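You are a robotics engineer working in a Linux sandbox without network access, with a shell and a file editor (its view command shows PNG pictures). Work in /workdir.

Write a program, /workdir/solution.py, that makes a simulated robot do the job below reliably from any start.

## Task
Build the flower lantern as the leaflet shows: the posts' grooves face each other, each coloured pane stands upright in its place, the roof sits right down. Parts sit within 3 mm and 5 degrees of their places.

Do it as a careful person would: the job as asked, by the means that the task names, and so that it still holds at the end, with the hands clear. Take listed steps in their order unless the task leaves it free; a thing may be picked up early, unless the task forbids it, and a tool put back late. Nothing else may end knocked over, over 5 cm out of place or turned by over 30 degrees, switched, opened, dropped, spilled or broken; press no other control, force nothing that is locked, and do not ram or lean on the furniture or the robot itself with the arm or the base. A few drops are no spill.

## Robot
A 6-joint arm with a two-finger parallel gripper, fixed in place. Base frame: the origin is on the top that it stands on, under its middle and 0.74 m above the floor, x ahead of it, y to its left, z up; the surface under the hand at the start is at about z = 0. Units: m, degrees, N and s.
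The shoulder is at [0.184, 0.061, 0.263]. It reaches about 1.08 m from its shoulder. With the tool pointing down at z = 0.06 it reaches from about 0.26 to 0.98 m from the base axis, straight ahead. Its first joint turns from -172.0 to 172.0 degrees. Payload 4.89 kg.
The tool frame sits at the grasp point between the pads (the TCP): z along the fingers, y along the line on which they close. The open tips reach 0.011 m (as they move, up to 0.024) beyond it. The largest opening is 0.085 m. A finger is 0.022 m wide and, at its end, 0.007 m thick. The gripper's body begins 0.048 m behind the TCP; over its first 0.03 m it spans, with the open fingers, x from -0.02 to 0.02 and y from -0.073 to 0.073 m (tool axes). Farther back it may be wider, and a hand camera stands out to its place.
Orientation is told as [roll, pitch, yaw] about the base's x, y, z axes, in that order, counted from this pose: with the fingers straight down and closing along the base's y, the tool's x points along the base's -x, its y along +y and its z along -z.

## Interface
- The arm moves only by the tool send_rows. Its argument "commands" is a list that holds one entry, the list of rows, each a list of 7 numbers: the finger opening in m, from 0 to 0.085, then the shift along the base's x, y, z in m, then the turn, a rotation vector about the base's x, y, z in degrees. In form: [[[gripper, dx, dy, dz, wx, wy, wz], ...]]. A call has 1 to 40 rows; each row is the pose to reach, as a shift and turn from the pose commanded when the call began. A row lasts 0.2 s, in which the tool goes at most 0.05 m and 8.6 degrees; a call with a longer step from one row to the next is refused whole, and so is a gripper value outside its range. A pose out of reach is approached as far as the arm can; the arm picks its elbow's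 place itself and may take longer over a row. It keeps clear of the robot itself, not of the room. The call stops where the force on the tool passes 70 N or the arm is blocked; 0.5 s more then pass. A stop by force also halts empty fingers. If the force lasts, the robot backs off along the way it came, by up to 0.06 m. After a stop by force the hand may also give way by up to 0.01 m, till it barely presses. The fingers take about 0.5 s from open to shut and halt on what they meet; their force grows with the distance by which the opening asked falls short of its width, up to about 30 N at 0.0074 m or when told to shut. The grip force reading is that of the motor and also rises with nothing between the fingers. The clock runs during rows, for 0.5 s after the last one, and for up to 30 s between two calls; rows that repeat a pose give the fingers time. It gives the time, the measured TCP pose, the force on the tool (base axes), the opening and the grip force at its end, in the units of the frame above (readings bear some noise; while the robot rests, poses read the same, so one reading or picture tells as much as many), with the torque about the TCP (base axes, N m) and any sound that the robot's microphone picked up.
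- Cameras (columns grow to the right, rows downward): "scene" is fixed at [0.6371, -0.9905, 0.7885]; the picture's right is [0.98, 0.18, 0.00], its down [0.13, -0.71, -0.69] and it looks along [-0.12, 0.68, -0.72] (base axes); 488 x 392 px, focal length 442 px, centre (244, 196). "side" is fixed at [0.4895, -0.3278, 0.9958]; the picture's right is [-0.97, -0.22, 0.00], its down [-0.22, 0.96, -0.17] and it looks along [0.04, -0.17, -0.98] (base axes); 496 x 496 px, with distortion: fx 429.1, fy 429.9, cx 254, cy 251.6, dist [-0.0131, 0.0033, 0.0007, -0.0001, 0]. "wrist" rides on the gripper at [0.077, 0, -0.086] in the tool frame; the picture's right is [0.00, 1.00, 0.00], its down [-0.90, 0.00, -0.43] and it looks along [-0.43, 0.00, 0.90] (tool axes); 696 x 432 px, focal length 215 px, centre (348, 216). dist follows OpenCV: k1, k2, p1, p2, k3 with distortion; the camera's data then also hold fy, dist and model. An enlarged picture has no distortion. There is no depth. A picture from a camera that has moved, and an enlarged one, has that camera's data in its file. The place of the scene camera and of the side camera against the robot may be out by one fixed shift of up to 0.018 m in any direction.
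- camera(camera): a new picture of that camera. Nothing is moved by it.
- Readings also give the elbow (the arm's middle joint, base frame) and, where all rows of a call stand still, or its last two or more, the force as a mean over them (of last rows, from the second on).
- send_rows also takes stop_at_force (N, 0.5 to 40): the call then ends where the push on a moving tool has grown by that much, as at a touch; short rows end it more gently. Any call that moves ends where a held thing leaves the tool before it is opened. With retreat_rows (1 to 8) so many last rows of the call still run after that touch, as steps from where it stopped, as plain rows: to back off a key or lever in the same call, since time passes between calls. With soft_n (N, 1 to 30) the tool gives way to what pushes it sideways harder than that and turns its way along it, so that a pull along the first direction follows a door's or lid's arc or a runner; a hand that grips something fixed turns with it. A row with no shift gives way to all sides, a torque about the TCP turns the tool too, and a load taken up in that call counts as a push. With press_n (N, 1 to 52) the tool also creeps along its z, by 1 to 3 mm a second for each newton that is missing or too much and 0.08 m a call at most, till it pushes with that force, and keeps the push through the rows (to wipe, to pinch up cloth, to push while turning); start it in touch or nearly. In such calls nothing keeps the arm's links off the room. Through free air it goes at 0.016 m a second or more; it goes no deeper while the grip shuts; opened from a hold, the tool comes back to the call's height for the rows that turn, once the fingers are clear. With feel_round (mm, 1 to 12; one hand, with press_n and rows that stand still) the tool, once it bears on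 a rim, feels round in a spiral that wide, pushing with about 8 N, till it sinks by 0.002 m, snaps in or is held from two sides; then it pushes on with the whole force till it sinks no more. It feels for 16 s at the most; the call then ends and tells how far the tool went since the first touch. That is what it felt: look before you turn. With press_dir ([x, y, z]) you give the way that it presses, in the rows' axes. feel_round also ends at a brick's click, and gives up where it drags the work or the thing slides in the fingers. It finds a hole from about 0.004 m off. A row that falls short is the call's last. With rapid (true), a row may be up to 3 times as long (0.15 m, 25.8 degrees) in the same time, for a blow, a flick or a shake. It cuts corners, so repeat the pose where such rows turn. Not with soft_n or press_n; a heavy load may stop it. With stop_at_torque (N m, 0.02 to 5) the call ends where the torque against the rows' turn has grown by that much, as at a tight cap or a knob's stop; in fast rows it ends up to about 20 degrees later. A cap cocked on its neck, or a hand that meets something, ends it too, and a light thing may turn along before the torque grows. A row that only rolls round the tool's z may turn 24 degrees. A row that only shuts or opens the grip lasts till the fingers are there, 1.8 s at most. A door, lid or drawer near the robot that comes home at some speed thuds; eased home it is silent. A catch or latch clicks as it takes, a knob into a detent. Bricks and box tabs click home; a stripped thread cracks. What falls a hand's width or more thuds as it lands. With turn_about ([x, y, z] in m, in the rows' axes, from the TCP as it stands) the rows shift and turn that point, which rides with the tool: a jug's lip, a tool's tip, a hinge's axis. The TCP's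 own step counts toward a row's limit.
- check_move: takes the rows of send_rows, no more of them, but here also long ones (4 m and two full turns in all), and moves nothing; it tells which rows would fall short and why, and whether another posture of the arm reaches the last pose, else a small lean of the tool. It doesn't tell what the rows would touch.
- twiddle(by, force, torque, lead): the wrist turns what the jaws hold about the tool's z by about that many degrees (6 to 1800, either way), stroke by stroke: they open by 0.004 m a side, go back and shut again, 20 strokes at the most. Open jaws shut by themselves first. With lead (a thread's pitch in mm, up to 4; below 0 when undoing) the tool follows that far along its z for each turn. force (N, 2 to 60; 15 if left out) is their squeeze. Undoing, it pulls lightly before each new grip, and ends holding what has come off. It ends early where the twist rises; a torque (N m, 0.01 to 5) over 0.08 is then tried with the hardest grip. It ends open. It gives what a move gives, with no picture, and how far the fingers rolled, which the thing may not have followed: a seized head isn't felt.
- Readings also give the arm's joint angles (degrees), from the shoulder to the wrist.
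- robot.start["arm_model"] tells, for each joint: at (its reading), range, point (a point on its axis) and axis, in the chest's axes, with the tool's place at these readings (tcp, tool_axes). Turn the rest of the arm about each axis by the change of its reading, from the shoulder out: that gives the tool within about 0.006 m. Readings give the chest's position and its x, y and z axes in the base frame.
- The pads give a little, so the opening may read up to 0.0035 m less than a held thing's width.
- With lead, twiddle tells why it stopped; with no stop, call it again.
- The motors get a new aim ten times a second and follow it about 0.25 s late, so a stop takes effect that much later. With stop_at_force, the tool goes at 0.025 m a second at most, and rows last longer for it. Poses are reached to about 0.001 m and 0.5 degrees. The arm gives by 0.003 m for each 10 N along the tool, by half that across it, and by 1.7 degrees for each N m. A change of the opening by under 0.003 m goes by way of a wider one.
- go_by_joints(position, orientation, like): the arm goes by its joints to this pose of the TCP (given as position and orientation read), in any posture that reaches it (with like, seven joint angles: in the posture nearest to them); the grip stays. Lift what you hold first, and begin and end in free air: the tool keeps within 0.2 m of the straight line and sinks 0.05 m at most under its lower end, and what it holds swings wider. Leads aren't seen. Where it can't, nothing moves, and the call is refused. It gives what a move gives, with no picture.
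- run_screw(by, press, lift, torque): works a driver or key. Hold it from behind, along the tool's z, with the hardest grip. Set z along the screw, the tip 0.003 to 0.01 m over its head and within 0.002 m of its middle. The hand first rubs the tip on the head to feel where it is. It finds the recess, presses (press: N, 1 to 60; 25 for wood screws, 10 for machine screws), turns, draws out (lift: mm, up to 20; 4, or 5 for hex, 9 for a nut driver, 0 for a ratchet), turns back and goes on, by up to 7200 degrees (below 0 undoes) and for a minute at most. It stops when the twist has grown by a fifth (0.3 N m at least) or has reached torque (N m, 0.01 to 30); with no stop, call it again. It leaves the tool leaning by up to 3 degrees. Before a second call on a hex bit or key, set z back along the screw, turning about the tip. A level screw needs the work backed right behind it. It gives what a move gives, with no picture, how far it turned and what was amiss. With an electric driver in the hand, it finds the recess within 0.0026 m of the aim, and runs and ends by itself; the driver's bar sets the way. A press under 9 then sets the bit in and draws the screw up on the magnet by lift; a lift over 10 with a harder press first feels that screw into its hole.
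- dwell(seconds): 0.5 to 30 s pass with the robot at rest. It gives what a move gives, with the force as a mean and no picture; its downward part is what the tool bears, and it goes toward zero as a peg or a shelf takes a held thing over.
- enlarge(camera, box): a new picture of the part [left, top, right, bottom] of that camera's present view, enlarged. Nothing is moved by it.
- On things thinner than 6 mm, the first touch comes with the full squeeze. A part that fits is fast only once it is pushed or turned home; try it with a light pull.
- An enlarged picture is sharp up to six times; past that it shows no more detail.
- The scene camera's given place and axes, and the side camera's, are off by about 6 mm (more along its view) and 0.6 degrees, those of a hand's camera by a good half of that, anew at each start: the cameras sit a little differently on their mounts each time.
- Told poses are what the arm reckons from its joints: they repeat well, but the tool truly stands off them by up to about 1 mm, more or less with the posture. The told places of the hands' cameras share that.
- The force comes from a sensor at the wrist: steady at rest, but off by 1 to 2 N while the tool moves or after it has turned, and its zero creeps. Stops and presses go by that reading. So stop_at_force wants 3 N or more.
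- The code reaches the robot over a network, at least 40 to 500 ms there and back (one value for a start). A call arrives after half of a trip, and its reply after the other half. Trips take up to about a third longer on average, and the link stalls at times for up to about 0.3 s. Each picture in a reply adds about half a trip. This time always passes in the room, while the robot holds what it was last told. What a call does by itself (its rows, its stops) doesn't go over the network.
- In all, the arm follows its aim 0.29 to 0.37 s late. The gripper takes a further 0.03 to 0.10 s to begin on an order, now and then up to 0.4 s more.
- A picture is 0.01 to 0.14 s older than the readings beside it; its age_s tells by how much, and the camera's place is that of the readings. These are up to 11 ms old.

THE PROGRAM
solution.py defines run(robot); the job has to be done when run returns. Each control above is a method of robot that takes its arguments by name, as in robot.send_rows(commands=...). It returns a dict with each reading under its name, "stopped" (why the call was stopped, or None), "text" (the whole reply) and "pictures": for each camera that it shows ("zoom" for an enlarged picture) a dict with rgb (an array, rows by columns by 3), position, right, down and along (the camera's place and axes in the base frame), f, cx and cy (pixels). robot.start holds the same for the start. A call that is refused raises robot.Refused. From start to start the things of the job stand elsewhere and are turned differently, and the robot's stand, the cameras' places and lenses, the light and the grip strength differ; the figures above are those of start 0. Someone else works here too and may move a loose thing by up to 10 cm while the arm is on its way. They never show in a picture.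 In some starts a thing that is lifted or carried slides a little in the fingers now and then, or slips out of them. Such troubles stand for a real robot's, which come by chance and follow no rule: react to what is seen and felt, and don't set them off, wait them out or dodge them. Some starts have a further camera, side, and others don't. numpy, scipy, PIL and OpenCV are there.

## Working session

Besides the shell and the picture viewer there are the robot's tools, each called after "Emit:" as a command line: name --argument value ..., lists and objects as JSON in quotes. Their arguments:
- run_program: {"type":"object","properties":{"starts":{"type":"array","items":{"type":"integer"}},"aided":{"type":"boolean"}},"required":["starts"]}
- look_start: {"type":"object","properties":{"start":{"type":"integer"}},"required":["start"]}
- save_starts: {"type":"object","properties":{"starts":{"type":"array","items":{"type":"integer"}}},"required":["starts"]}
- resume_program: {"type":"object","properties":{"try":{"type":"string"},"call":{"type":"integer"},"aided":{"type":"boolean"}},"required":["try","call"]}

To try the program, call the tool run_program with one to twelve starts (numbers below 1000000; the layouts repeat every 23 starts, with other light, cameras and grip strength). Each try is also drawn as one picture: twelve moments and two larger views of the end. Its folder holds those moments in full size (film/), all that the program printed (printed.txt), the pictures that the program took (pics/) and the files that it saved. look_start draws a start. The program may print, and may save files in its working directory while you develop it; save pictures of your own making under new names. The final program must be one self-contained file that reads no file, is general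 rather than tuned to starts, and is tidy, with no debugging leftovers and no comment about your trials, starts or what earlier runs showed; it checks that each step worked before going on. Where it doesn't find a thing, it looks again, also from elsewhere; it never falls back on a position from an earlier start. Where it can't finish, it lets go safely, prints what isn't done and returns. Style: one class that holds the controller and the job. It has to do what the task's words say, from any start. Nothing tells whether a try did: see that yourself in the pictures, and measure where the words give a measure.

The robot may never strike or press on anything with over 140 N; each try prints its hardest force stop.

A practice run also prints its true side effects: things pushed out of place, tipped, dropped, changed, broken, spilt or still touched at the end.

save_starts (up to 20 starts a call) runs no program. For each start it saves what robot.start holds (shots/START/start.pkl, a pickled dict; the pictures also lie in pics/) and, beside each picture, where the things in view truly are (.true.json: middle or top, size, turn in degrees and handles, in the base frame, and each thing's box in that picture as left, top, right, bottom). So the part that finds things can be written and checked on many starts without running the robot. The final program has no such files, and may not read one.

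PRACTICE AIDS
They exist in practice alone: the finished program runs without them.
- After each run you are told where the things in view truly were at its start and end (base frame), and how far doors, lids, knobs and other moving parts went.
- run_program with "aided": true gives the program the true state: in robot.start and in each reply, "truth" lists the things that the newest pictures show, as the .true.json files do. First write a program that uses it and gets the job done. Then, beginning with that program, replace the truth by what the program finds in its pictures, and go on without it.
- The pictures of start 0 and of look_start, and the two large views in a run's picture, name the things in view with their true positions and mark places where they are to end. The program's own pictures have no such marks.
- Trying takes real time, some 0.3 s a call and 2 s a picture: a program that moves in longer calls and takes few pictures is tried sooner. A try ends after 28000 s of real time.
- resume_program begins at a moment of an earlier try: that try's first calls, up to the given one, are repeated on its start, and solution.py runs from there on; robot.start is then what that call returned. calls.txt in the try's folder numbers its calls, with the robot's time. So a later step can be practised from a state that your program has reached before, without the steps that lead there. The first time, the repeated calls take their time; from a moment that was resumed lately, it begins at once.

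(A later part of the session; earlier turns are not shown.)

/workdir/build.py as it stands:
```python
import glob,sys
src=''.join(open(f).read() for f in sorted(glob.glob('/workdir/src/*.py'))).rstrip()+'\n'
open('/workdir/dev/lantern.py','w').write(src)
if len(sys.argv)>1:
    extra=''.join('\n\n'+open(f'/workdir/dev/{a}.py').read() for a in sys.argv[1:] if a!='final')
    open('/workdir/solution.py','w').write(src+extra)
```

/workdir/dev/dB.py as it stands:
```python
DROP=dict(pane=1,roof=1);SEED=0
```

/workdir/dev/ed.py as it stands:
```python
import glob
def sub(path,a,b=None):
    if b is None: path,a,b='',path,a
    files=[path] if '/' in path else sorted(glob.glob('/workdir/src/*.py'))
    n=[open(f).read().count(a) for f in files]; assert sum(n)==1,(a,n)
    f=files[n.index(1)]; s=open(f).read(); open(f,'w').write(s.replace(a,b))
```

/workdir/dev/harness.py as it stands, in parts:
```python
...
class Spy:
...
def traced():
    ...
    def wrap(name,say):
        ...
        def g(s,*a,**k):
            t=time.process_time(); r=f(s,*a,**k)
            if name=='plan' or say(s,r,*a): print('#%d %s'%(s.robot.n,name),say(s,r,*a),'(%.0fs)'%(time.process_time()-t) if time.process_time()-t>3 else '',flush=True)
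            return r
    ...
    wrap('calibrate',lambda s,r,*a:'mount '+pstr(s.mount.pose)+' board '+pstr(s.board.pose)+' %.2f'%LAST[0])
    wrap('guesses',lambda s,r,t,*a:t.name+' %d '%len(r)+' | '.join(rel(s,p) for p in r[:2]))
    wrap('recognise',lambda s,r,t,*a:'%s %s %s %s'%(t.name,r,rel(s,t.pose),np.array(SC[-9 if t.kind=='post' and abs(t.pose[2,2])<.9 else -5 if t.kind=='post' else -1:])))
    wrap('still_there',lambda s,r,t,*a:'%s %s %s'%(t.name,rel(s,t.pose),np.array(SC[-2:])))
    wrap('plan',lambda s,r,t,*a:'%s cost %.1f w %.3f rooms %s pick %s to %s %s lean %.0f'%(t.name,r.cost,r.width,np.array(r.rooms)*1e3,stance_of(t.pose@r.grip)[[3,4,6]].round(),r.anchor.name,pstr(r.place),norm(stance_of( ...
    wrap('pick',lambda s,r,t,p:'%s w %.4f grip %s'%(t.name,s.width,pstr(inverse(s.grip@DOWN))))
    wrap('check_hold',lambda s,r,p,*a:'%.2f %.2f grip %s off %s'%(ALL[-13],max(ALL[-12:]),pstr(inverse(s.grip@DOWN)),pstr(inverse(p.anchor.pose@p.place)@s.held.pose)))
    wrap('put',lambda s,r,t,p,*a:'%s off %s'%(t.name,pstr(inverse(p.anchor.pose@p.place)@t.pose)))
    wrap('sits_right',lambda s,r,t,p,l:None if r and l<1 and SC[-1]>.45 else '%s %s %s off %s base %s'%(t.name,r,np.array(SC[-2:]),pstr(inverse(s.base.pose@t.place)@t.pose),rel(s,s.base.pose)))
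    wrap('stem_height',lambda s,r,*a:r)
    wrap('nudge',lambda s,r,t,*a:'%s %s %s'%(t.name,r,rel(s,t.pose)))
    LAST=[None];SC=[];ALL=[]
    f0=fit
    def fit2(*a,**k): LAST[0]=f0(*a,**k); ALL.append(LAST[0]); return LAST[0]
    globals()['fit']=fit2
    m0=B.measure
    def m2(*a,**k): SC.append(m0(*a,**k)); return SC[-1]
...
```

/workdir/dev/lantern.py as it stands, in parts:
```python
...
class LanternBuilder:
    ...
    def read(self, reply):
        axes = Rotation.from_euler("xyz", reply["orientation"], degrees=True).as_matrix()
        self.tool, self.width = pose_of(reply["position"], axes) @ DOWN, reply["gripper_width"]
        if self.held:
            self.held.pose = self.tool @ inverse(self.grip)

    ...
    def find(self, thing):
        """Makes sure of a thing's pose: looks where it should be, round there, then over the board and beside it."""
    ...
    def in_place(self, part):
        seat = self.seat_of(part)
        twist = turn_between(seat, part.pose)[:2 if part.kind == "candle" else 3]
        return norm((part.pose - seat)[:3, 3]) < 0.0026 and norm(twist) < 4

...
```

Emit:
run_program --starts '[322,323,324,326]'

```text
start 322: the program ran to its end; ended at 92 s after 55 calls; force stops 0; side effects: none; picture: runs/015_start322/film.png
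truly, at the start (base frame, m): lantern post middle [0.371, -0.287, 0.08], turned 45.0 degrees; lantern post middle [0.413, -0.33, 0.08], turned -45.0 degrees; lantern post middle [0.416, -0.241, 0.08], turned -135.0 degrees; lantern post middle [0.459, -0.284, 0.08], turned 135.0 degrees; pink flower pane middle [0.752, -0.528, 0.067], turned -45.0 degrees; yellow flower pane middle [0.675, -0.605, 0.067], turned -45.0 degrees; green flower pane middle [0.791, -0.489, 0.067], turned -45.0 degrees; blue flower pane middle [0.713, -0.566, 0.067], turned -45.0 degrees; battery candle middle [0.517, -0.609, 0.024], turned 115.0 degrees; lantern roof middle [0.552, -0.24, 0.038], turned -45.0 degrees
truly, at the end (base frame, m): lantern post middle [0.371, -0.287, 0.08], turned 45.0 degrees; lantern post middle [0.413, -0.33, 0.08], turned -45.0 degrees; lantern post middle [0.416, -0.241, 0.08], turned -135.0 degrees; lantern post middle [0.459, -0.284, 0.08], turned 135.0 degrees; pink flower pane middle [0.752, -0.528, 0.067], turned -45.0 degrees; yellow flower pane middle [0.675, -0.605, 0.067], turned -45.0 degrees; green flower pane middle [0.791, -0.489, 0.067], turned -45.0 degrees; blue flower pane middle [0.713, -0.566, 0.067], turned -45.0 degrees; battery candle middle [0.561, -0.428, 0.067], turned 114.0 degrees; lantern roof middle [0.552, -0.24, 0.038], turned -45.0 degrees; lantern base middle [0.561, -0.429, 0.029], turned -45.0 degrees; lantern work board middle [0.6, -0.39, 0.017], turned -45.0 degrees; lantern leaflet middle [0.856, -0.251, 0.133], turned -45.0 degrees
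Traceback (most recent call last):
TypeError: traced.<locals>.<lambda>() missing 1 required positional argument: 'l'
cpu 16

start 323: the program ran to its end; ended at 98 s after 55 calls; force stops 0; side effects: none; picture: runs/015_start323/film.png
truly, at the start (base frame, m): lantern post middle [0.264, -0.393, 0.08], turned 45.0 degrees; lantern post middle [0.307, -0.436, 0.08], turned -45.0 degrees; lantern post middle [0.31, -0.347, 0.08], turned -135.0 degrees; lantern post middle [0.353, -0.39, 0.08], turned 135.0 degrees; pink flower pane middle [0.646, -0.634, 0.067], turned -45.0 degrees; yellow flower pane middle [0.568, -0.711, 0.067], turned -45.0 degrees; green flower pane middle [0.685, -0.595, 0.067], turned -45.0 degrees; blue flower pane middle [0.607, -0.672, 0.067], turned -45.0 degrees; battery candle middle [0.384, -0.726, 0.024], turned 63.0 degrees; lantern roof middle [0.446, -0.346, 0.038], turned -45.0 degrees; lantern base middle [0.455, -0.535, 0.029], turned -45.0 degrees
truly, at the end (base frame, m): lantern post middle [0.264, -0.393, 0.08], turned 45.0 degrees; lantern post middle [0.307, -0.436, 0.08], turned -45.0 degrees; lantern post middle [0.31, -0.347, 0.08], turned -135.0 degrees; lantern post middle [0.353, -0.39, 0.08], turned 135.0 degrees; pink flower pane middle [0.646, -0.634, 0.067], turned -45.0 degrees; yellow flower pane middle [0.568, -0.711, 0.067], turned -45.0 degrees; green flower pane middle [0.685, -0.595, 0.067], turned -45.0 degrees; blue flower pane middle [0.607, -0.672, 0.067], turned -45.0 degrees; battery candle middle [0.456, -0.534, 0.067], turned 63.0 degrees; lantern roof middle [0.446, -0.346, 0.038], turned -45.0 degrees; lantern base middle [0.455, -0.535, 0.029], turned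 -45.0 degrees; lantern work board middle [0.494, -0.496, 0.017], turned -45.0 degrees; lantern leaflet middle [0.683, -0.304, 0.133], turned -46.0 degrees
Traceback (most recent call last):
TypeError: traced.<locals>.<lambda>() missing 1 required positional argument: 'l'
cpu 17

start 324: the program ran to its end; ended at 116 s after 55 calls; force stops 0; side effects: none; picture: runs/015_start324/film.png
truly, at the start (base frame, m): lantern post middle [0.264, -0.393, 0.08], turned 45.0 degrees; lantern post middle [0.307, -0.436, 0.08], turned -45.0 degrees; lantern post middle [0.31, -0.347, 0.08], turned -135.0 degrees; lantern post middle [0.353, -0.39, 0.08], turned 135.0 degrees; pink flower pane middle [0.646, -0.634, 0.067], turned -45.0 degrees; yellow flower pane middle [0.568, -0.711, 0.067], turned -45.0 degrees; green flower pane middle [0.685, -0.595, 0.067], turned -45.0 degrees; blue flower pane middle [0.607, -0.672, 0.067], turned -45.0 degrees; battery candle middle [0.62, -0.476, 0.033], turned -87.0 degrees; lantern roof middle [0.446, -0.346, 0.038], turned -45.0 degrees
truly, at the end (base frame, m): lantern post middle [0.264, -0.393, 0.08], turned 45.0 degrees; lantern post middle [0.307, -0.436, 0.08], turned -45.0 degrees; lantern post middle [0.31, -0.347, 0.08], turned -135.0 degrees; lantern post middle [0.353, -0.39, 0.08], turned 135.0 degrees; pink flower pane middle [0.646, -0.634, 0.067], turned -45.0 degrees; yellow flower pane middle [0.568, -0.711, 0.067], turned -45.0 degrees; green flower pane middle [0.685, -0.595, 0.067], turned -45.0 degrees; blue flower pane middle [0.607, -0.672, 0.067], turned -45.0 degrees; battery candle middle [0.455, -0.535, 0.067], turned -87.0 degrees; lantern roof middle [0.446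, -0.346, 0.038], turned -45.0 degrees; lantern base middle [0.455, -0.535, 0.029], turned -45.0 degrees; lantern work board middle [0.494, -0.496, 0.017], turned -45.0 degrees; lantern leaflet middle [0.715, -0.324, 0.133], turned -47.0 degrees
Traceback (most recent call last):
TypeError: traced.<locals>.<lambda>() missing 1 required positional argument: 'l'
cpu 15

start 326: the program ran to its end; ended at 95 s after 55 calls; force stops 0; side effects: none; picture: runs/015_start326/film.png
truly, at the start (base frame, m): lantern post middle [0.335, -0.322, 0.08], turned 45.0 degrees; lantern post middle [0.378, -0.365, 0.08], turned -45.0 degrees; lantern post middle [0.381, -0.276, 0.08], turned -135.0 degrees; lantern post middle [0.424, -0.319, 0.08], turned 135.0 degrees; pink flower pane middle [0.717, -0.563, 0.067], turned -45.0 degrees; yellow flower pane middle [0.639, -0.641, 0.067], turned -45.0 degrees; green flower pane middle [0.756, -0.524, 0.067], turned -45.0 degrees; blue flower pane middle [0.678, -0.602, 0.067], turned -45.0 degrees; battery candle middle [0.414, -0.626, 0.024], turned -138.0 degrees; lantern roof middle [0.517, -0.275, 0.038], turned -45.0 degrees; lantern leaflet middle [0.754, -0.214, 0.133], turned -46.0 degrees; lantern work board middle [0.565, -0.425, 0.017], turned -45.0 degrees; lantern base middle [0.526, -0.464, 0.029], turned -45.0 degrees
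truly, at the end (base frame, m): lantern post middle [0.335, -0.322, 0.08], turned 45.0 degrees; lantern post middle [0.378, -0.365, 0.08], turned -45.0 degrees; lantern post middle [0.381, -0.276, 0.08], turned -135.0 degrees; lantern post middle [0.424, -0.319, 0.08], turned 135.0 degrees; pink flower pane middle [0.717, -0.563, 0.067], turned -45.0 degrees; yellow flower pane middle [0.639, -0.641, 0.067], turned -45.0 degrees; green flower pane middle [0.756, -0.524, 0.067], turned -45.0 degrees; blue flower pane middle [0.678, -0.602, 0.067], turned -45.0 degrees; battery candle middle [0.526, -0.464, 0.067], turned -138.0 degrees; lantern roof middle [0.517, -0.275, 0.038], turned -45.0 degrees; lantern base middle [0.526, -0.464, 0.029], turned -45.0 degrees; lantern work board middle [0.565, -0.425, 0.017], turned -45.0 degrees; lantern leaflet middle [0.754, -0.214, 0.133], turned -46.0 degrees
Traceback (most recent call last):
TypeError: traced.<locals>.<lambda>() missing 1 required positional argument: 'l'
cpu 16
```

```bash
cd /workdir && python - <<'E'
s=open('dev/harness.py').read()
s=s.replace("""            if name=='plan' or say(s,r,*a): print('#%d %s'%(s.robot.n,name),say(s,r,*a),""","""            try: text=say(s,r,*a)
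            except Exception as e: text='(log error %r)'%e
            if name=='plan' or text: print('#%d %s'%(s.robot.n,name),text,""")
s=s.replace("wrap('sits_right',lambda s,r,t,p,l:None if r and l<1 and SC[-1]>.45 else '%s","wrap('has_stayed',lambda s,r,t,*a:None if LAST[0]>.45 else '%s %s %.2f'%(t.name,r,LAST[0]))\n    wrap('sits_right',lambda s,r,t,p:'%s")
open('dev/harness.py','w').write(s)
E
./p - <<'E'
from ed import sub
sub('''            self.find(part)
        plan = not self.held''','''            self.find(part)
            part.fitted = self.in_place(part)
            if part.fitted:
                return
        plan = not self.held''')
E
echo "DROP=dict(pane=1);SEED=0" > dev/dB.py; python build.py harness dB drops; rm -rf runs/015*
```

```text
(no output)
```

Emit:
run_program --starts '[322,323,324,326]'

```text
start 322: the program ran to its end; ended at 922 s after 575 calls; force stops 0; side effects: none; picture: runs/016_start322/film.png
truly, at the start (base frame, m): lantern post middle [0.371, -0.287, 0.08], turned 45.0 degrees; lantern post middle [0.413, -0.33, 0.08], turned -45.0 degrees; lantern post middle [0.416, -0.241, 0.08], turned -135.0 degrees; lantern post middle [0.459, -0.284, 0.08], turned 135.0 degrees; pink flower pane middle [0.752, -0.528, 0.067], turned -45.0 degrees; yellow flower pane middle [0.675, -0.605, 0.067], turned -45.0 degrees; green flower pane middle [0.791, -0.489, 0.067], turned -45.0 degrees; blue flower pane middle [0.713, -0.566, 0.067], turned -45.0 degrees; battery candle middle [0.517, -0.609, 0.024], turned 115.0 degrees; lantern roof middle [0.552, -0.24, 0.038], turned -45.0 degrees
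truly, at the end (base frame, m): lantern post middle [0.573, -0.48, 0.095], turned 46.0 degrees; lantern post middle [0.511, -0.419, 0.095], turned -45.0 degrees; lantern post middle [0.571, -0.358, 0.095], turned -134.0 degrees; lantern post middle [0.633, -0.419, 0.095], turned 136.0 degrees; pink flower pane middle [0.542, -0.45, 0.098], turned -44.0 degrees; yellow flower pane middle [0.448, -0.507, 0.001], turned -43.0 degrees; green flower pane middle [0.602, -0.388, 0.098], turned -44.0 degrees; blue flower pane middle [0.672, -0.474, 0.011], turned -38.0 degrees; battery candle middle [0.571, -0.419, 0.067], turned 116.0 degrees; lantern roof middle [0.572, -0.419, 0.182], turned -44.0 degrees; lantern base middle [0.572, -0.419, 0.029], turned -44.0 degrees; lantern work board middle [0.611, -0.379, 0.017], turned -44.0 degrees; lantern leaflet middle [0.856, -0.251, 0.133], turned -45.0 degrees
d it
yellow pane: the fingers missed it
SKIP yellow pane too many tries
pink pane: it is no longer where it was
pink pane: dropped
The lantern is built.
cpu 67

start 323: the program ran to its end; ended at 938 s after 555 calls; force stops 0; side effects: none; picture: runs/016_start323/film.png
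truly, at the start (base frame, m): lantern post middle [0.264, -0.393, 0.08], turned 45.0 degrees; lantern post middle [0.307, -0.436, 0.08], turned -45.0 degrees; lantern post middle [0.31, -0.347, 0.08], turned -135.0 degrees; lantern post middle [0.353, -0.39, 0.08], turned 135.0 degrees; pink flower pane middle [0.646, -0.634, 0.067], turned -45.0 degrees; yellow flower pane middle [0.568, -0.711, 0.067], turned -45.0 degrees; green flower pane middle [0.685, -0.595, 0.067], turned -45.0 degrees; blue flower pane middle [0.607, -0.672, 0.067], turned -45.0 degrees; battery candle middle [0.384, -0.726, 0.024], turned 63.0 degrees; lantern roof middle [0.446, -0.346, 0.038], turned -45.0 degrees; lantern base middle [0.455, -0.535, 0.029], turned -45.0 degrees
truly, at the end (base frame, m): lantern post middle [0.455, -0.595, 0.095], turned 45.0 degrees; lantern post middle [0.394, -0.534, 0.095], turned -45.0 degrees; lantern post middle [0.454, -0.473, 0.095], turned -135.0 degrees; lantern post middle [0.516, -0.533, 0.095], turned 135.0 degrees; pink flower pane middle [0.374, -0.701, 0.002], turned -45.0 degrees; yellow flower pane middle [0.593, -0.546, 0.011], turned -44.0 degrees; green flower pane middle [0.485, -0.503, 0.098], turned -45.0 degrees; blue flower pane middle [0.425, -0.503, 0.098], turned -134.0 degrees; battery candle middle [0.456, -0.533, 0.067], turned 64.0 degrees; lantern roof middle [0.455, -0.534, 0.182], turned -44.0 degrees; lantern base middle [0.455, -0.534, 0.029], turned -45.0 degrees; lantern work board middle [0.494, -0.495, 0.017], turned -45.0 degrees; lantern leaflet middle [0.683, -0.304, 0.133], turned -46.0 degrees
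pane
pink pane: dropped
pink pane: it slipped out of the fingers
SKIP pink pane too many tries
roof: it slipped out of the fingers
The lantern is built.
cpu 60

start 324: the program ran to its end; ended at 744 s after 380 calls; force stops 0; side effects: none; picture: runs/016_start324/film.png
truly, at the start (base frame, m): lantern post middle [0.264, -0.393, 0.08], turned 45.0 degrees; lantern post middle [0.307, -0.436, 0.08], turned -45.0 degrees; lantern post middle [0.31, -0.347, 0.08], turned -135.0 degrees; lantern post middle [0.353, -0.39, 0.08], turned 135.0 degrees; pink flower pane middle [0.646, -0.634, 0.067], turned -45.0 degrees; yellow flower pane middle [0.568, -0.711, 0.067], turned -45.0 degrees; green flower pane middle [0.685, -0.595, 0.067], turned -45.0 degrees; blue flower pane middle [0.607, -0.672, 0.067], turned -45.0 degrees; battery candle middle [0.62, -0.476, 0.033], turned -87.0 degrees; lantern roof middle [0.446, -0.346, 0.038], turned -45.0 degrees
truly, at the end (base frame, m): lantern post middle [0.456, -0.595, 0.095], turned 45.0 degrees; lantern post middle [0.395, -0.535, 0.095], turned -45.0 degrees; lantern post middle [0.455, -0.474, 0.095], turned -135.0 degrees; lantern post middle [0.516, -0.535, 0.095], turned 135.0 degrees; pink flower pane middle [0.425, -0.565, 0.098], turned -45.0 degrees; yellow flower pane middle [0.486, -0.565, 0.098], turned -135.0 degrees; green flower pane middle [0.486, -0.505, 0.098], turned -45.0 degrees; blue flower pane middle [0.425, -0.505, 0.098], turned -135.0 degrees; battery candle middle [0.454, -0.535, 0.067], turned -89.0 degrees; lantern roof middle [0.456, -0.535, 0.182], turned -45.0 degrees; lantern base middle [0.455, -0.535, 0.029], turned -45.0 degrees; lantern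 work board middle [0.494, -0.496, 0.017], turned -45.0 degrees; lantern leaflet middle [0.715, -0.324, 0.133], turned -47.0 degrees
green pane: dropped
blue pane: dropped
yellow pane: dropped
pink pane: dropped
The lantern is built.
cpu 43

start 326: the program ran to its end; ended at 722 s after 442 calls; force stops 0; side effects: none; picture: runs/016_start326/film.png
truly, at the start (base frame, m): lantern post middle [0.335, -0.322, 0.08], turned 45.0 degrees; lantern post middle [0.378, -0.365, 0.08], turned -45.0 degrees; lantern post middle [0.381, -0.276, 0.08], turned -135.0 degrees; lantern post middle [0.424, -0.319, 0.08], turned 135.0 degrees; pink flower pane middle [0.717, -0.563, 0.067], turned -45.0 degrees; yellow flower pane middle [0.639, -0.641, 0.067], turned -45.0 degrees; green flower pane middle [0.756, -0.524, 0.067], turned -45.0 degrees; blue flower pane middle [0.678, -0.602, 0.067], turned -45.0 degrees; battery candle middle [0.414, -0.626, 0.024], turned -138.0 degrees; lantern roof middle [0.517, -0.275, 0.038], turned -45.0 degrees; lantern leaflet middle [0.754, -0.214, 0.133], turned -46.0 degrees; lantern work board middle [0.565, -0.425, 0.017], turned -45.0 degrees; lantern base middle [0.526, -0.464, 0.029], turned -45.0 degrees
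truly, at the end (base frame, m): lantern post middle [0.526, -0.525, 0.095], turned 45.0 degrees; lantern post middle [0.465, -0.464, 0.095], turned -45.0 degrees; lantern post middle [0.526, -0.403, 0.095], turned -135.0 degrees; lantern post middle [0.587, -0.464, 0.095], turned 135.0 degrees; pink flower pane middle [0.496, -0.494, 0.098], turned -45.0 degrees; yellow flower pane middle [0.556, -0.495, 0.098], turned -135.0 degrees; green flower pane middle [0.557, -0.434, 0.098], turned -45.0 degrees; blue flower pane middle [0.496, -0.433, 0.098], turned 44.0 degrees; battery candle middle [0.526, -0.464, 0.067], turned -138.0 degrees; lantern roof middle [0.526, -0.465, 0.182], turned -45.0 degrees; lantern base middle [0.526, -0.464, 0.029], turned -45.0 degrees; lantern work board middle [0.565, -0.425, 0.017], turned -45.0 degrees
green pane: dropped
blue pane: dropped
yellow pane: dropped
pink pane: dropped
The lantern is built.
cpu 49
```

```bash
cd /workdir && for s in 322 323; do echo == $s; cut -c1-165 runs/016_start$s/log.txt | sed -n '/DROP/,$p' | grep -v "still_there\|check_hold\|guesses\|changed by as much" | head -64; done
```

```text
== 322
#172 DROP green pane 4 14 [177.2  54.6 260.6] [ 0.5 -2.8  0.2]
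green pane: dropped
#188 recognise green pane True [202.2  65.5  66.1] [-0.   0.   0.1] [0.85] 
#188 plan green pane cost 0.0 w 0.003 rooms [10. 10.] pick [ -0.   0. -45.] to base [ 0.  43.  54.5] [0. 0. 0.] lean 0 
#196 pick green pane w 0.0029 grip [ -0.   0. -45.] [0. 0. 0.] 
#211 put green pane off [-0.1 -0.4 -0.9] [ 0.2 -0.2  0.2] 
#215 sits_right green pane True [0.69 0.69] off [-0.  -0.1  0.1] [ 0.  -0.   0.1] base [ -0.3 -55.1  42.6] [-0.   0.  -0.2] 
#215 plan blue pane cost 0.6 w 0.003 rooms [10. 10.] pick [  0.   0. -45.] to base [-43.    0.   54.5] [  0.   0. -90.] lean 0 
#223 pick blue pane w 0.0029 grip [ -0.   0. -45.] [0. 0. 0.] 
   #224 None ['heard: thud'] [0.6715, -0.5269, 0.3069] 337.8
#224 DROP blue pane 6 20 [146.7 -47.1 260.9] [ -0.    0.1 -20.7]
blue pane: dropped
#240 recognise blue pane True [108.9 -23.9   9.8] [-90.    0.    6.9] [0.83] 
#240 plan None 
#240 plan None 
SKIP blue pane there is no way to move the blue pane
#241 plan yellow pane cost 0.6 w 0.003 rooms [10. 10.] pick [ -0.  -0. -45.] to base [43.   0.  54.5] [  0.   0. -90.] lean 0 
#249 pick yellow pane w 0.0029 grip [ -0.   0. -45.] [0. 0. 0.] 
   #250 None ['heard: thud'] [0.6175, -0.5039, 0.3066] 384.1
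#250 DROP yellow pane 12 20 [ 92.3 -68.8 260.6] [  0.1   0.3 -62.5]
yellow pane: dropped
#266 recognise yellow pane True [ 92.4 -53.1  33.3] [ 72.5   7.8 -66.1] [0.76] 
#266 plan None 
#266 plan yellow pane cost 19.2 w 0.078 rooms [ 7.43 10.  ] pick [   6.   -5. -201.] to board [  60.  -230.     1.5] [90.  0.  0.] lean 20 
#275 pick yellow pane w 0.0776 grip [ 19.  -0. -10.] [70.  0. 90.] 
#286 put yellow pane off [ 0.1 -0.2 -0.6] [0.4 0.4 0.1] 
#292 recognise yellow pane True [  60.3 -229.1    1. ] [90.   0.   0.3] [0.74] 
#292 plan yellow pane cost 12.1 w 0.078 rooms [10. 10.] pick [  36.  -35. -135.] to base [43.   0.  84.5] [ 0.  0. 90.] lean 40 
yellow pane: the fingers missed it
#307 recognise yellow pane False [  61.4 -226.9    0.7] [91.2 -0.6  0.2] [0.03] 
#322 recognise yellow pane True [  83.2 -213.2    1.2] [ -89.3    0.9 -164. ] [0.66] 
#322 plan yellow pane cost 12.0 w 0.078 rooms [10. 10.] pick [  43.  -24. -119.] to base [43.   0.  84.5] [  0.   0. -90.] lean 40 
yellow pane: the fingers missed it
#338 recognise yellow pane True [  74.1 -208.5    1.2] [ -90.    -0.  -159.8] [0.67] 
#338 plan yellow pane cost 12.3 w 0.078 rooms [10. 10.] pick [  45.  -21. -115.] to base [43.   0.  84.5] [  0.   0. -90.] lean 40 
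yellow pane: the fingers missed it
#353 recognise yellow pane False [  72.9 -207.1    1.3] [ -90.    -1.6 -159.4] [0.02] 
#368 recognise yellow pane True [  48.8 -199.9    1.4] [ -90.    -0.  -178.3] [0.8] 
#368 plan yellow pane cost 12.1 w 0.078 rooms [10. 10.] pick [  36.  -34. -133.] to base [43.   0.  84.5] [  0.   0. -90.] lean 40 
   #376 stopped in row 3: the held thing left the tool; the commande [] [0.4522, -0.6126, 0.0248] 611.2
yellow pane: the fingers missed it
#384 recognise yellow pane False [  53.2 -194.9    1.3] [ -91.    -0.8 -176.8] [0.13] 
#399 recognise yellow pane True [  16.3 -196.6    1.5] [ -90.    -0.  -176.3] [0.75] 
#399 plan yellow pane cost 12.1 w 0.078 rooms [10. 10.] pick [  38.  -33. -131.] to base [43.   0.  84.5] [  0.   0. -90.] lean 40 
yellow pane: the fingers missed it
SKIP yellow pane too many tries
#410 plan pink pane cost 0.0 w 0.003 rooms [10. 10.] pick [  0.   0. -45.] to base [ -0.  -43.   54.5] [ 0.  0. -0.] lean 0 
pink pane: it is no longer where it was
#420 recognise pink pane False [200.7  11.2  66.4] [ 1.9  1.8 -0.9] [0.08] 
#434 recognise pink pane True [204.2  26.7  66.4] [   0.    -0.  -179.3] [0.83] 
#434 plan pink pane cost 0.0 w 0.003 rooms [10. 10.] pick [ -0.  -0. -44.] to base [ -0.  -43.   54.5] [  0.   0. 180.] lean 0 
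#442 pick pink pane w 0.0029 grip [  0.  -0. -45.] [  0.   0. 180.] 
   #443 None ['heard: thud'] [0.6318, -0.4835, 0.3067] 729.4
#443 DROP pink pane 7 14 [ 88.6 -44.4 260.7] [  -0.1    0.7 -179.6]
pink pane: dropped
#459 recognise pink pane True [105.7 -56.6  39.9] [ 84.8   2.5 -61.5] [0.75] 
#459 plan None 
#459 plan pink pane cost 18.7 w 0.078 rooms [ 7.82 10.  ] pick [   4.    4. -196.] to board [-100.  -230.     1.5] [90.  0.  0.] lean 0 
#468 pick pink pane w 0.0776 grip [ 10.   -0.  -12.9] [90.  0. 90.] 
#481 put pink pane off [ 0.3  2.  -0.4] [ 0.3 -0.   0.4] 
#487 recognise pink pane True [ -99.4 -230.     2.7] [90.3 -2.4 -0.2] [0.71] 
#487 plan pink pane cost 14.2 w 0.078 rooms [10.    7.12] pick [  34.  -37. -134.] to base [ -0.  -43.   99.5] [ 0.  0. -0.] lean 40 
#495 pick pink pane w 0.0776 grip [-12.5   0.  -40.6] [40. -0. 90.] 
#505 recognise base True [  0.8 -41.1  42.6] [-0.   0.   0.3] [0.46] 
== 323
#172 DROP green pane 6 14 [116.5  32.6 260.8] [ 0.   0.  -0.4]
green pane: dropped
#188 recognise green pane True [170.5  27.9  82.9] [ -24.5    0.1 -179.3] [0.86] 
#188 plan green pane cost 7.4 w 0.003 rooms [9.66 7.  ] pick [ 18. -17. -44.] to base [ 0.  43.  99.5] [  0.   0. 180.] lean 0 
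#196 pick green pane w 0.0027 grip [ 28.  -0. -51.] [   0.   -0. -180.] 
#214 put green pane off [ 0.2  0.2 -1.7] [ 0.2 -0.8 -0.1] 
#218 sits_right green pane True [0.76 0.26] off [ 0.  -0.5  0.7] [  -0.     0.  -179.8] base [ -0.2 -54.8  42.5] [ 0.  -0.1  0. ] 
#218 plan blue pane cost 0.5 w 0.003 rooms [10. 10.] pick [  0.   0. -45.] to base [-43.    0.   54.5] [  0.   0. -90.] lean 0 
#226 pick blue pane w 0.0027 grip [ -0.   0. -45.] [0. 0. 0.] 
   #227 None ['heard: thud'] [0.4244, -0.5048, 0.3011] 362.3
#227 DROP blue pane 19 19 [-43.5 -55.6 255.5] [ -0.1   0.2 -90.4]
blue pane: dropped
#243 recognise blue pane True [-43.  -54.8  97. ] [  0.1   0.  -89.7] [0.79] 
#243 plan yellow pane cost 0.5 w 0.003 rooms [10. 10.] pick [  0.   0. -45.] to base [43.   0.  54.5] [  0.   0. -90.] lean 0 
#251 pick yellow pane w 0.0027 grip [ -0.   0. -45.] [0. 0. 0.] 
   #252 None ['heard: thud'] [0.5237, -0.6329, 0.3059] 409.5
#252 DROP yellow pane 10 20 [117.8 -76.2 260.5] [  0.4  -0.4 -48.9]
yellow pane: dropped
#268 recognise yellow pane True [119.5 -25.8  25. ] [  95.5   14.6 -158.5] [0.71] 
#268 plan None 
#268 plan yellow pane cost 22.4 w 0.078 rooms [ 5.26 10.  ] pick [  27.  -26. -109.] to board [  60.  -230.     1.5] [ 90.   0. 180.] lean 40 
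yellow pane: the fingers missed it
#284 recognise yellow pane False [123.3 -24.4  25.8] [  92.7   16.4 -156. ] [0.1] 
#298 recognise yellow pane True [115.1  -3.4  24.7] [-96.7 -12.4  28.7] [0.78] 
#298 plan None 
#298 plan yellow pane cost 22.4 w 0.078 rooms [ 4.88 10.  ] pick [  29.  -20. -103.] to board [  60.  -230.     1.5] [-90.  -0.  -0.] lean 40 
#306 pick yellow pane w 0.0777 grip [-30.3  -0.  -47.5] [-130.    0.   90.] 
   #307 stopped in row 5: the held thing left the tool; the commande [] [0.5546, -0.6271, 0.1854] 515.2
yellow pane: it slipped out of the fingers
#323 recognise yellow pane True [105.2  33.4  10.4] [-90.   -0.1   1.4] [0.73] 
#323 plan None 
#323 plan None 
SKIP yellow pane there is no way to move the yellow pane
#324 plan pink pane cost 0.0 w 0.003 rooms [10. 10.] pick [  0.   0. -45.] to base [ -0.  -43.   54.5] [ 0.  0. -0.] lean 0 
#332 pick pink pane w 0.0027 grip [ -0.   0. -45.] [0. 0. 0.] 
   #333 None ['heard: thud'] [0.4243, -0.565, 0.2991] 566.4
#333 DROP pink pane 11 14 [ -0.8 -98.5 253.5] [-0.2 -0.2 -0.1]
pink pane: dropped
#349 recognise pink pane True [ 14.7 -58.9  85.9] [  37.7    0.  -166.7] [0.75] 
#349 plan None 
#349 plan pink pane cost 23.3 w 0.078 rooms [ 1.17 10.  ] pick [  44.  -27. -122.] to board [  60.  -230.     1.5] [ 90.   0. 180.] lean 0 
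#358 pick pink pane w 0.0777 grip [-40.   -0.  -12.9] [ 90.  -0. -90.] 
#369 put pink pane off [-0.9 -0.4  0.2] [-0.   0.  -0.1] 
#375 recognise pink pane True [  60.2 -229.7    1.2] [  90.     0.1 -180. ] [0.78] 
#375 plan None 
#375 plan pink pane cost 17.0 w 0.078 rooms [10. 10.] pick [   0.   -0. -135.] to board [  60.  -230.     1.5] [ 90.   0. 180.] lean 0 
#383 pick pink pane w 0.0777 grip [-40.   -0.  -12.9] [ 90.  -0. -90.] 
   #384 stopped in row 4: the held thing left the tool; the commande ['heard: thud'] [0.3455, -0.729, 0.0548] 656.9
pink pane: it slipped out of the fingers
#401 recognise pink pane True [  59.6 -240.3    0.9] [-90.   -0.1  -0.9] [0.84] 
#401 plan None 
#401 plan pink pane cost 17.0 w 0.078 rooms [10. 10.] pick [   0.    0. -136.] to board [  60.  -230.     1.5] [-90.  -0.  -0.] lean 0 
#410 pick pink pane w 0.0777 grip [-40.   -0.  -12.9] [-90.   0.  90.] 
#421 put pink pane off [-0.   1.3  0. ] [-0.1 -0.1 -0.1] 
#427 recognise pink pane True [  59.9 -230.3    1.1] [-90.   -0.1   0. ] [0.58] 
#427 plan None 
#427 plan pink pane cost 17.0 w 0.078 rooms [10. 10.] pick [   0.   -0. -135.] to board [  60.  -230.     1.5] [-90.  -0.  -0.] lean 0 
#435 pick pink pane w 0.0777 grip [-40.   -0.  -12.9] [-90.   0.  90.] 
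#446 put pink pane off [ 0.2  1.1 -0.1] [-0.   0.1  0. ] 
#452 recognise pink pane True [  59.7 -230.6    1.1] [-90.   -0.1  -0. ] [0.76] 
#452 plan None 
#452 plan pink pane cost 17.0 w 0.078 rooms [10. 10.] pick [   0.    0. -135.] to board [  60.  -230.     1.5] [-90.  -0.  -0.] lean 0 
#460 pick pink pane w 0.0779 grip [-40.   -0.  -12.9] [-90.   0.  90.] 
#471 put pink pane off [ 0.6  0.9 -0.1] [ 0.   0.1 -0.4] 
```

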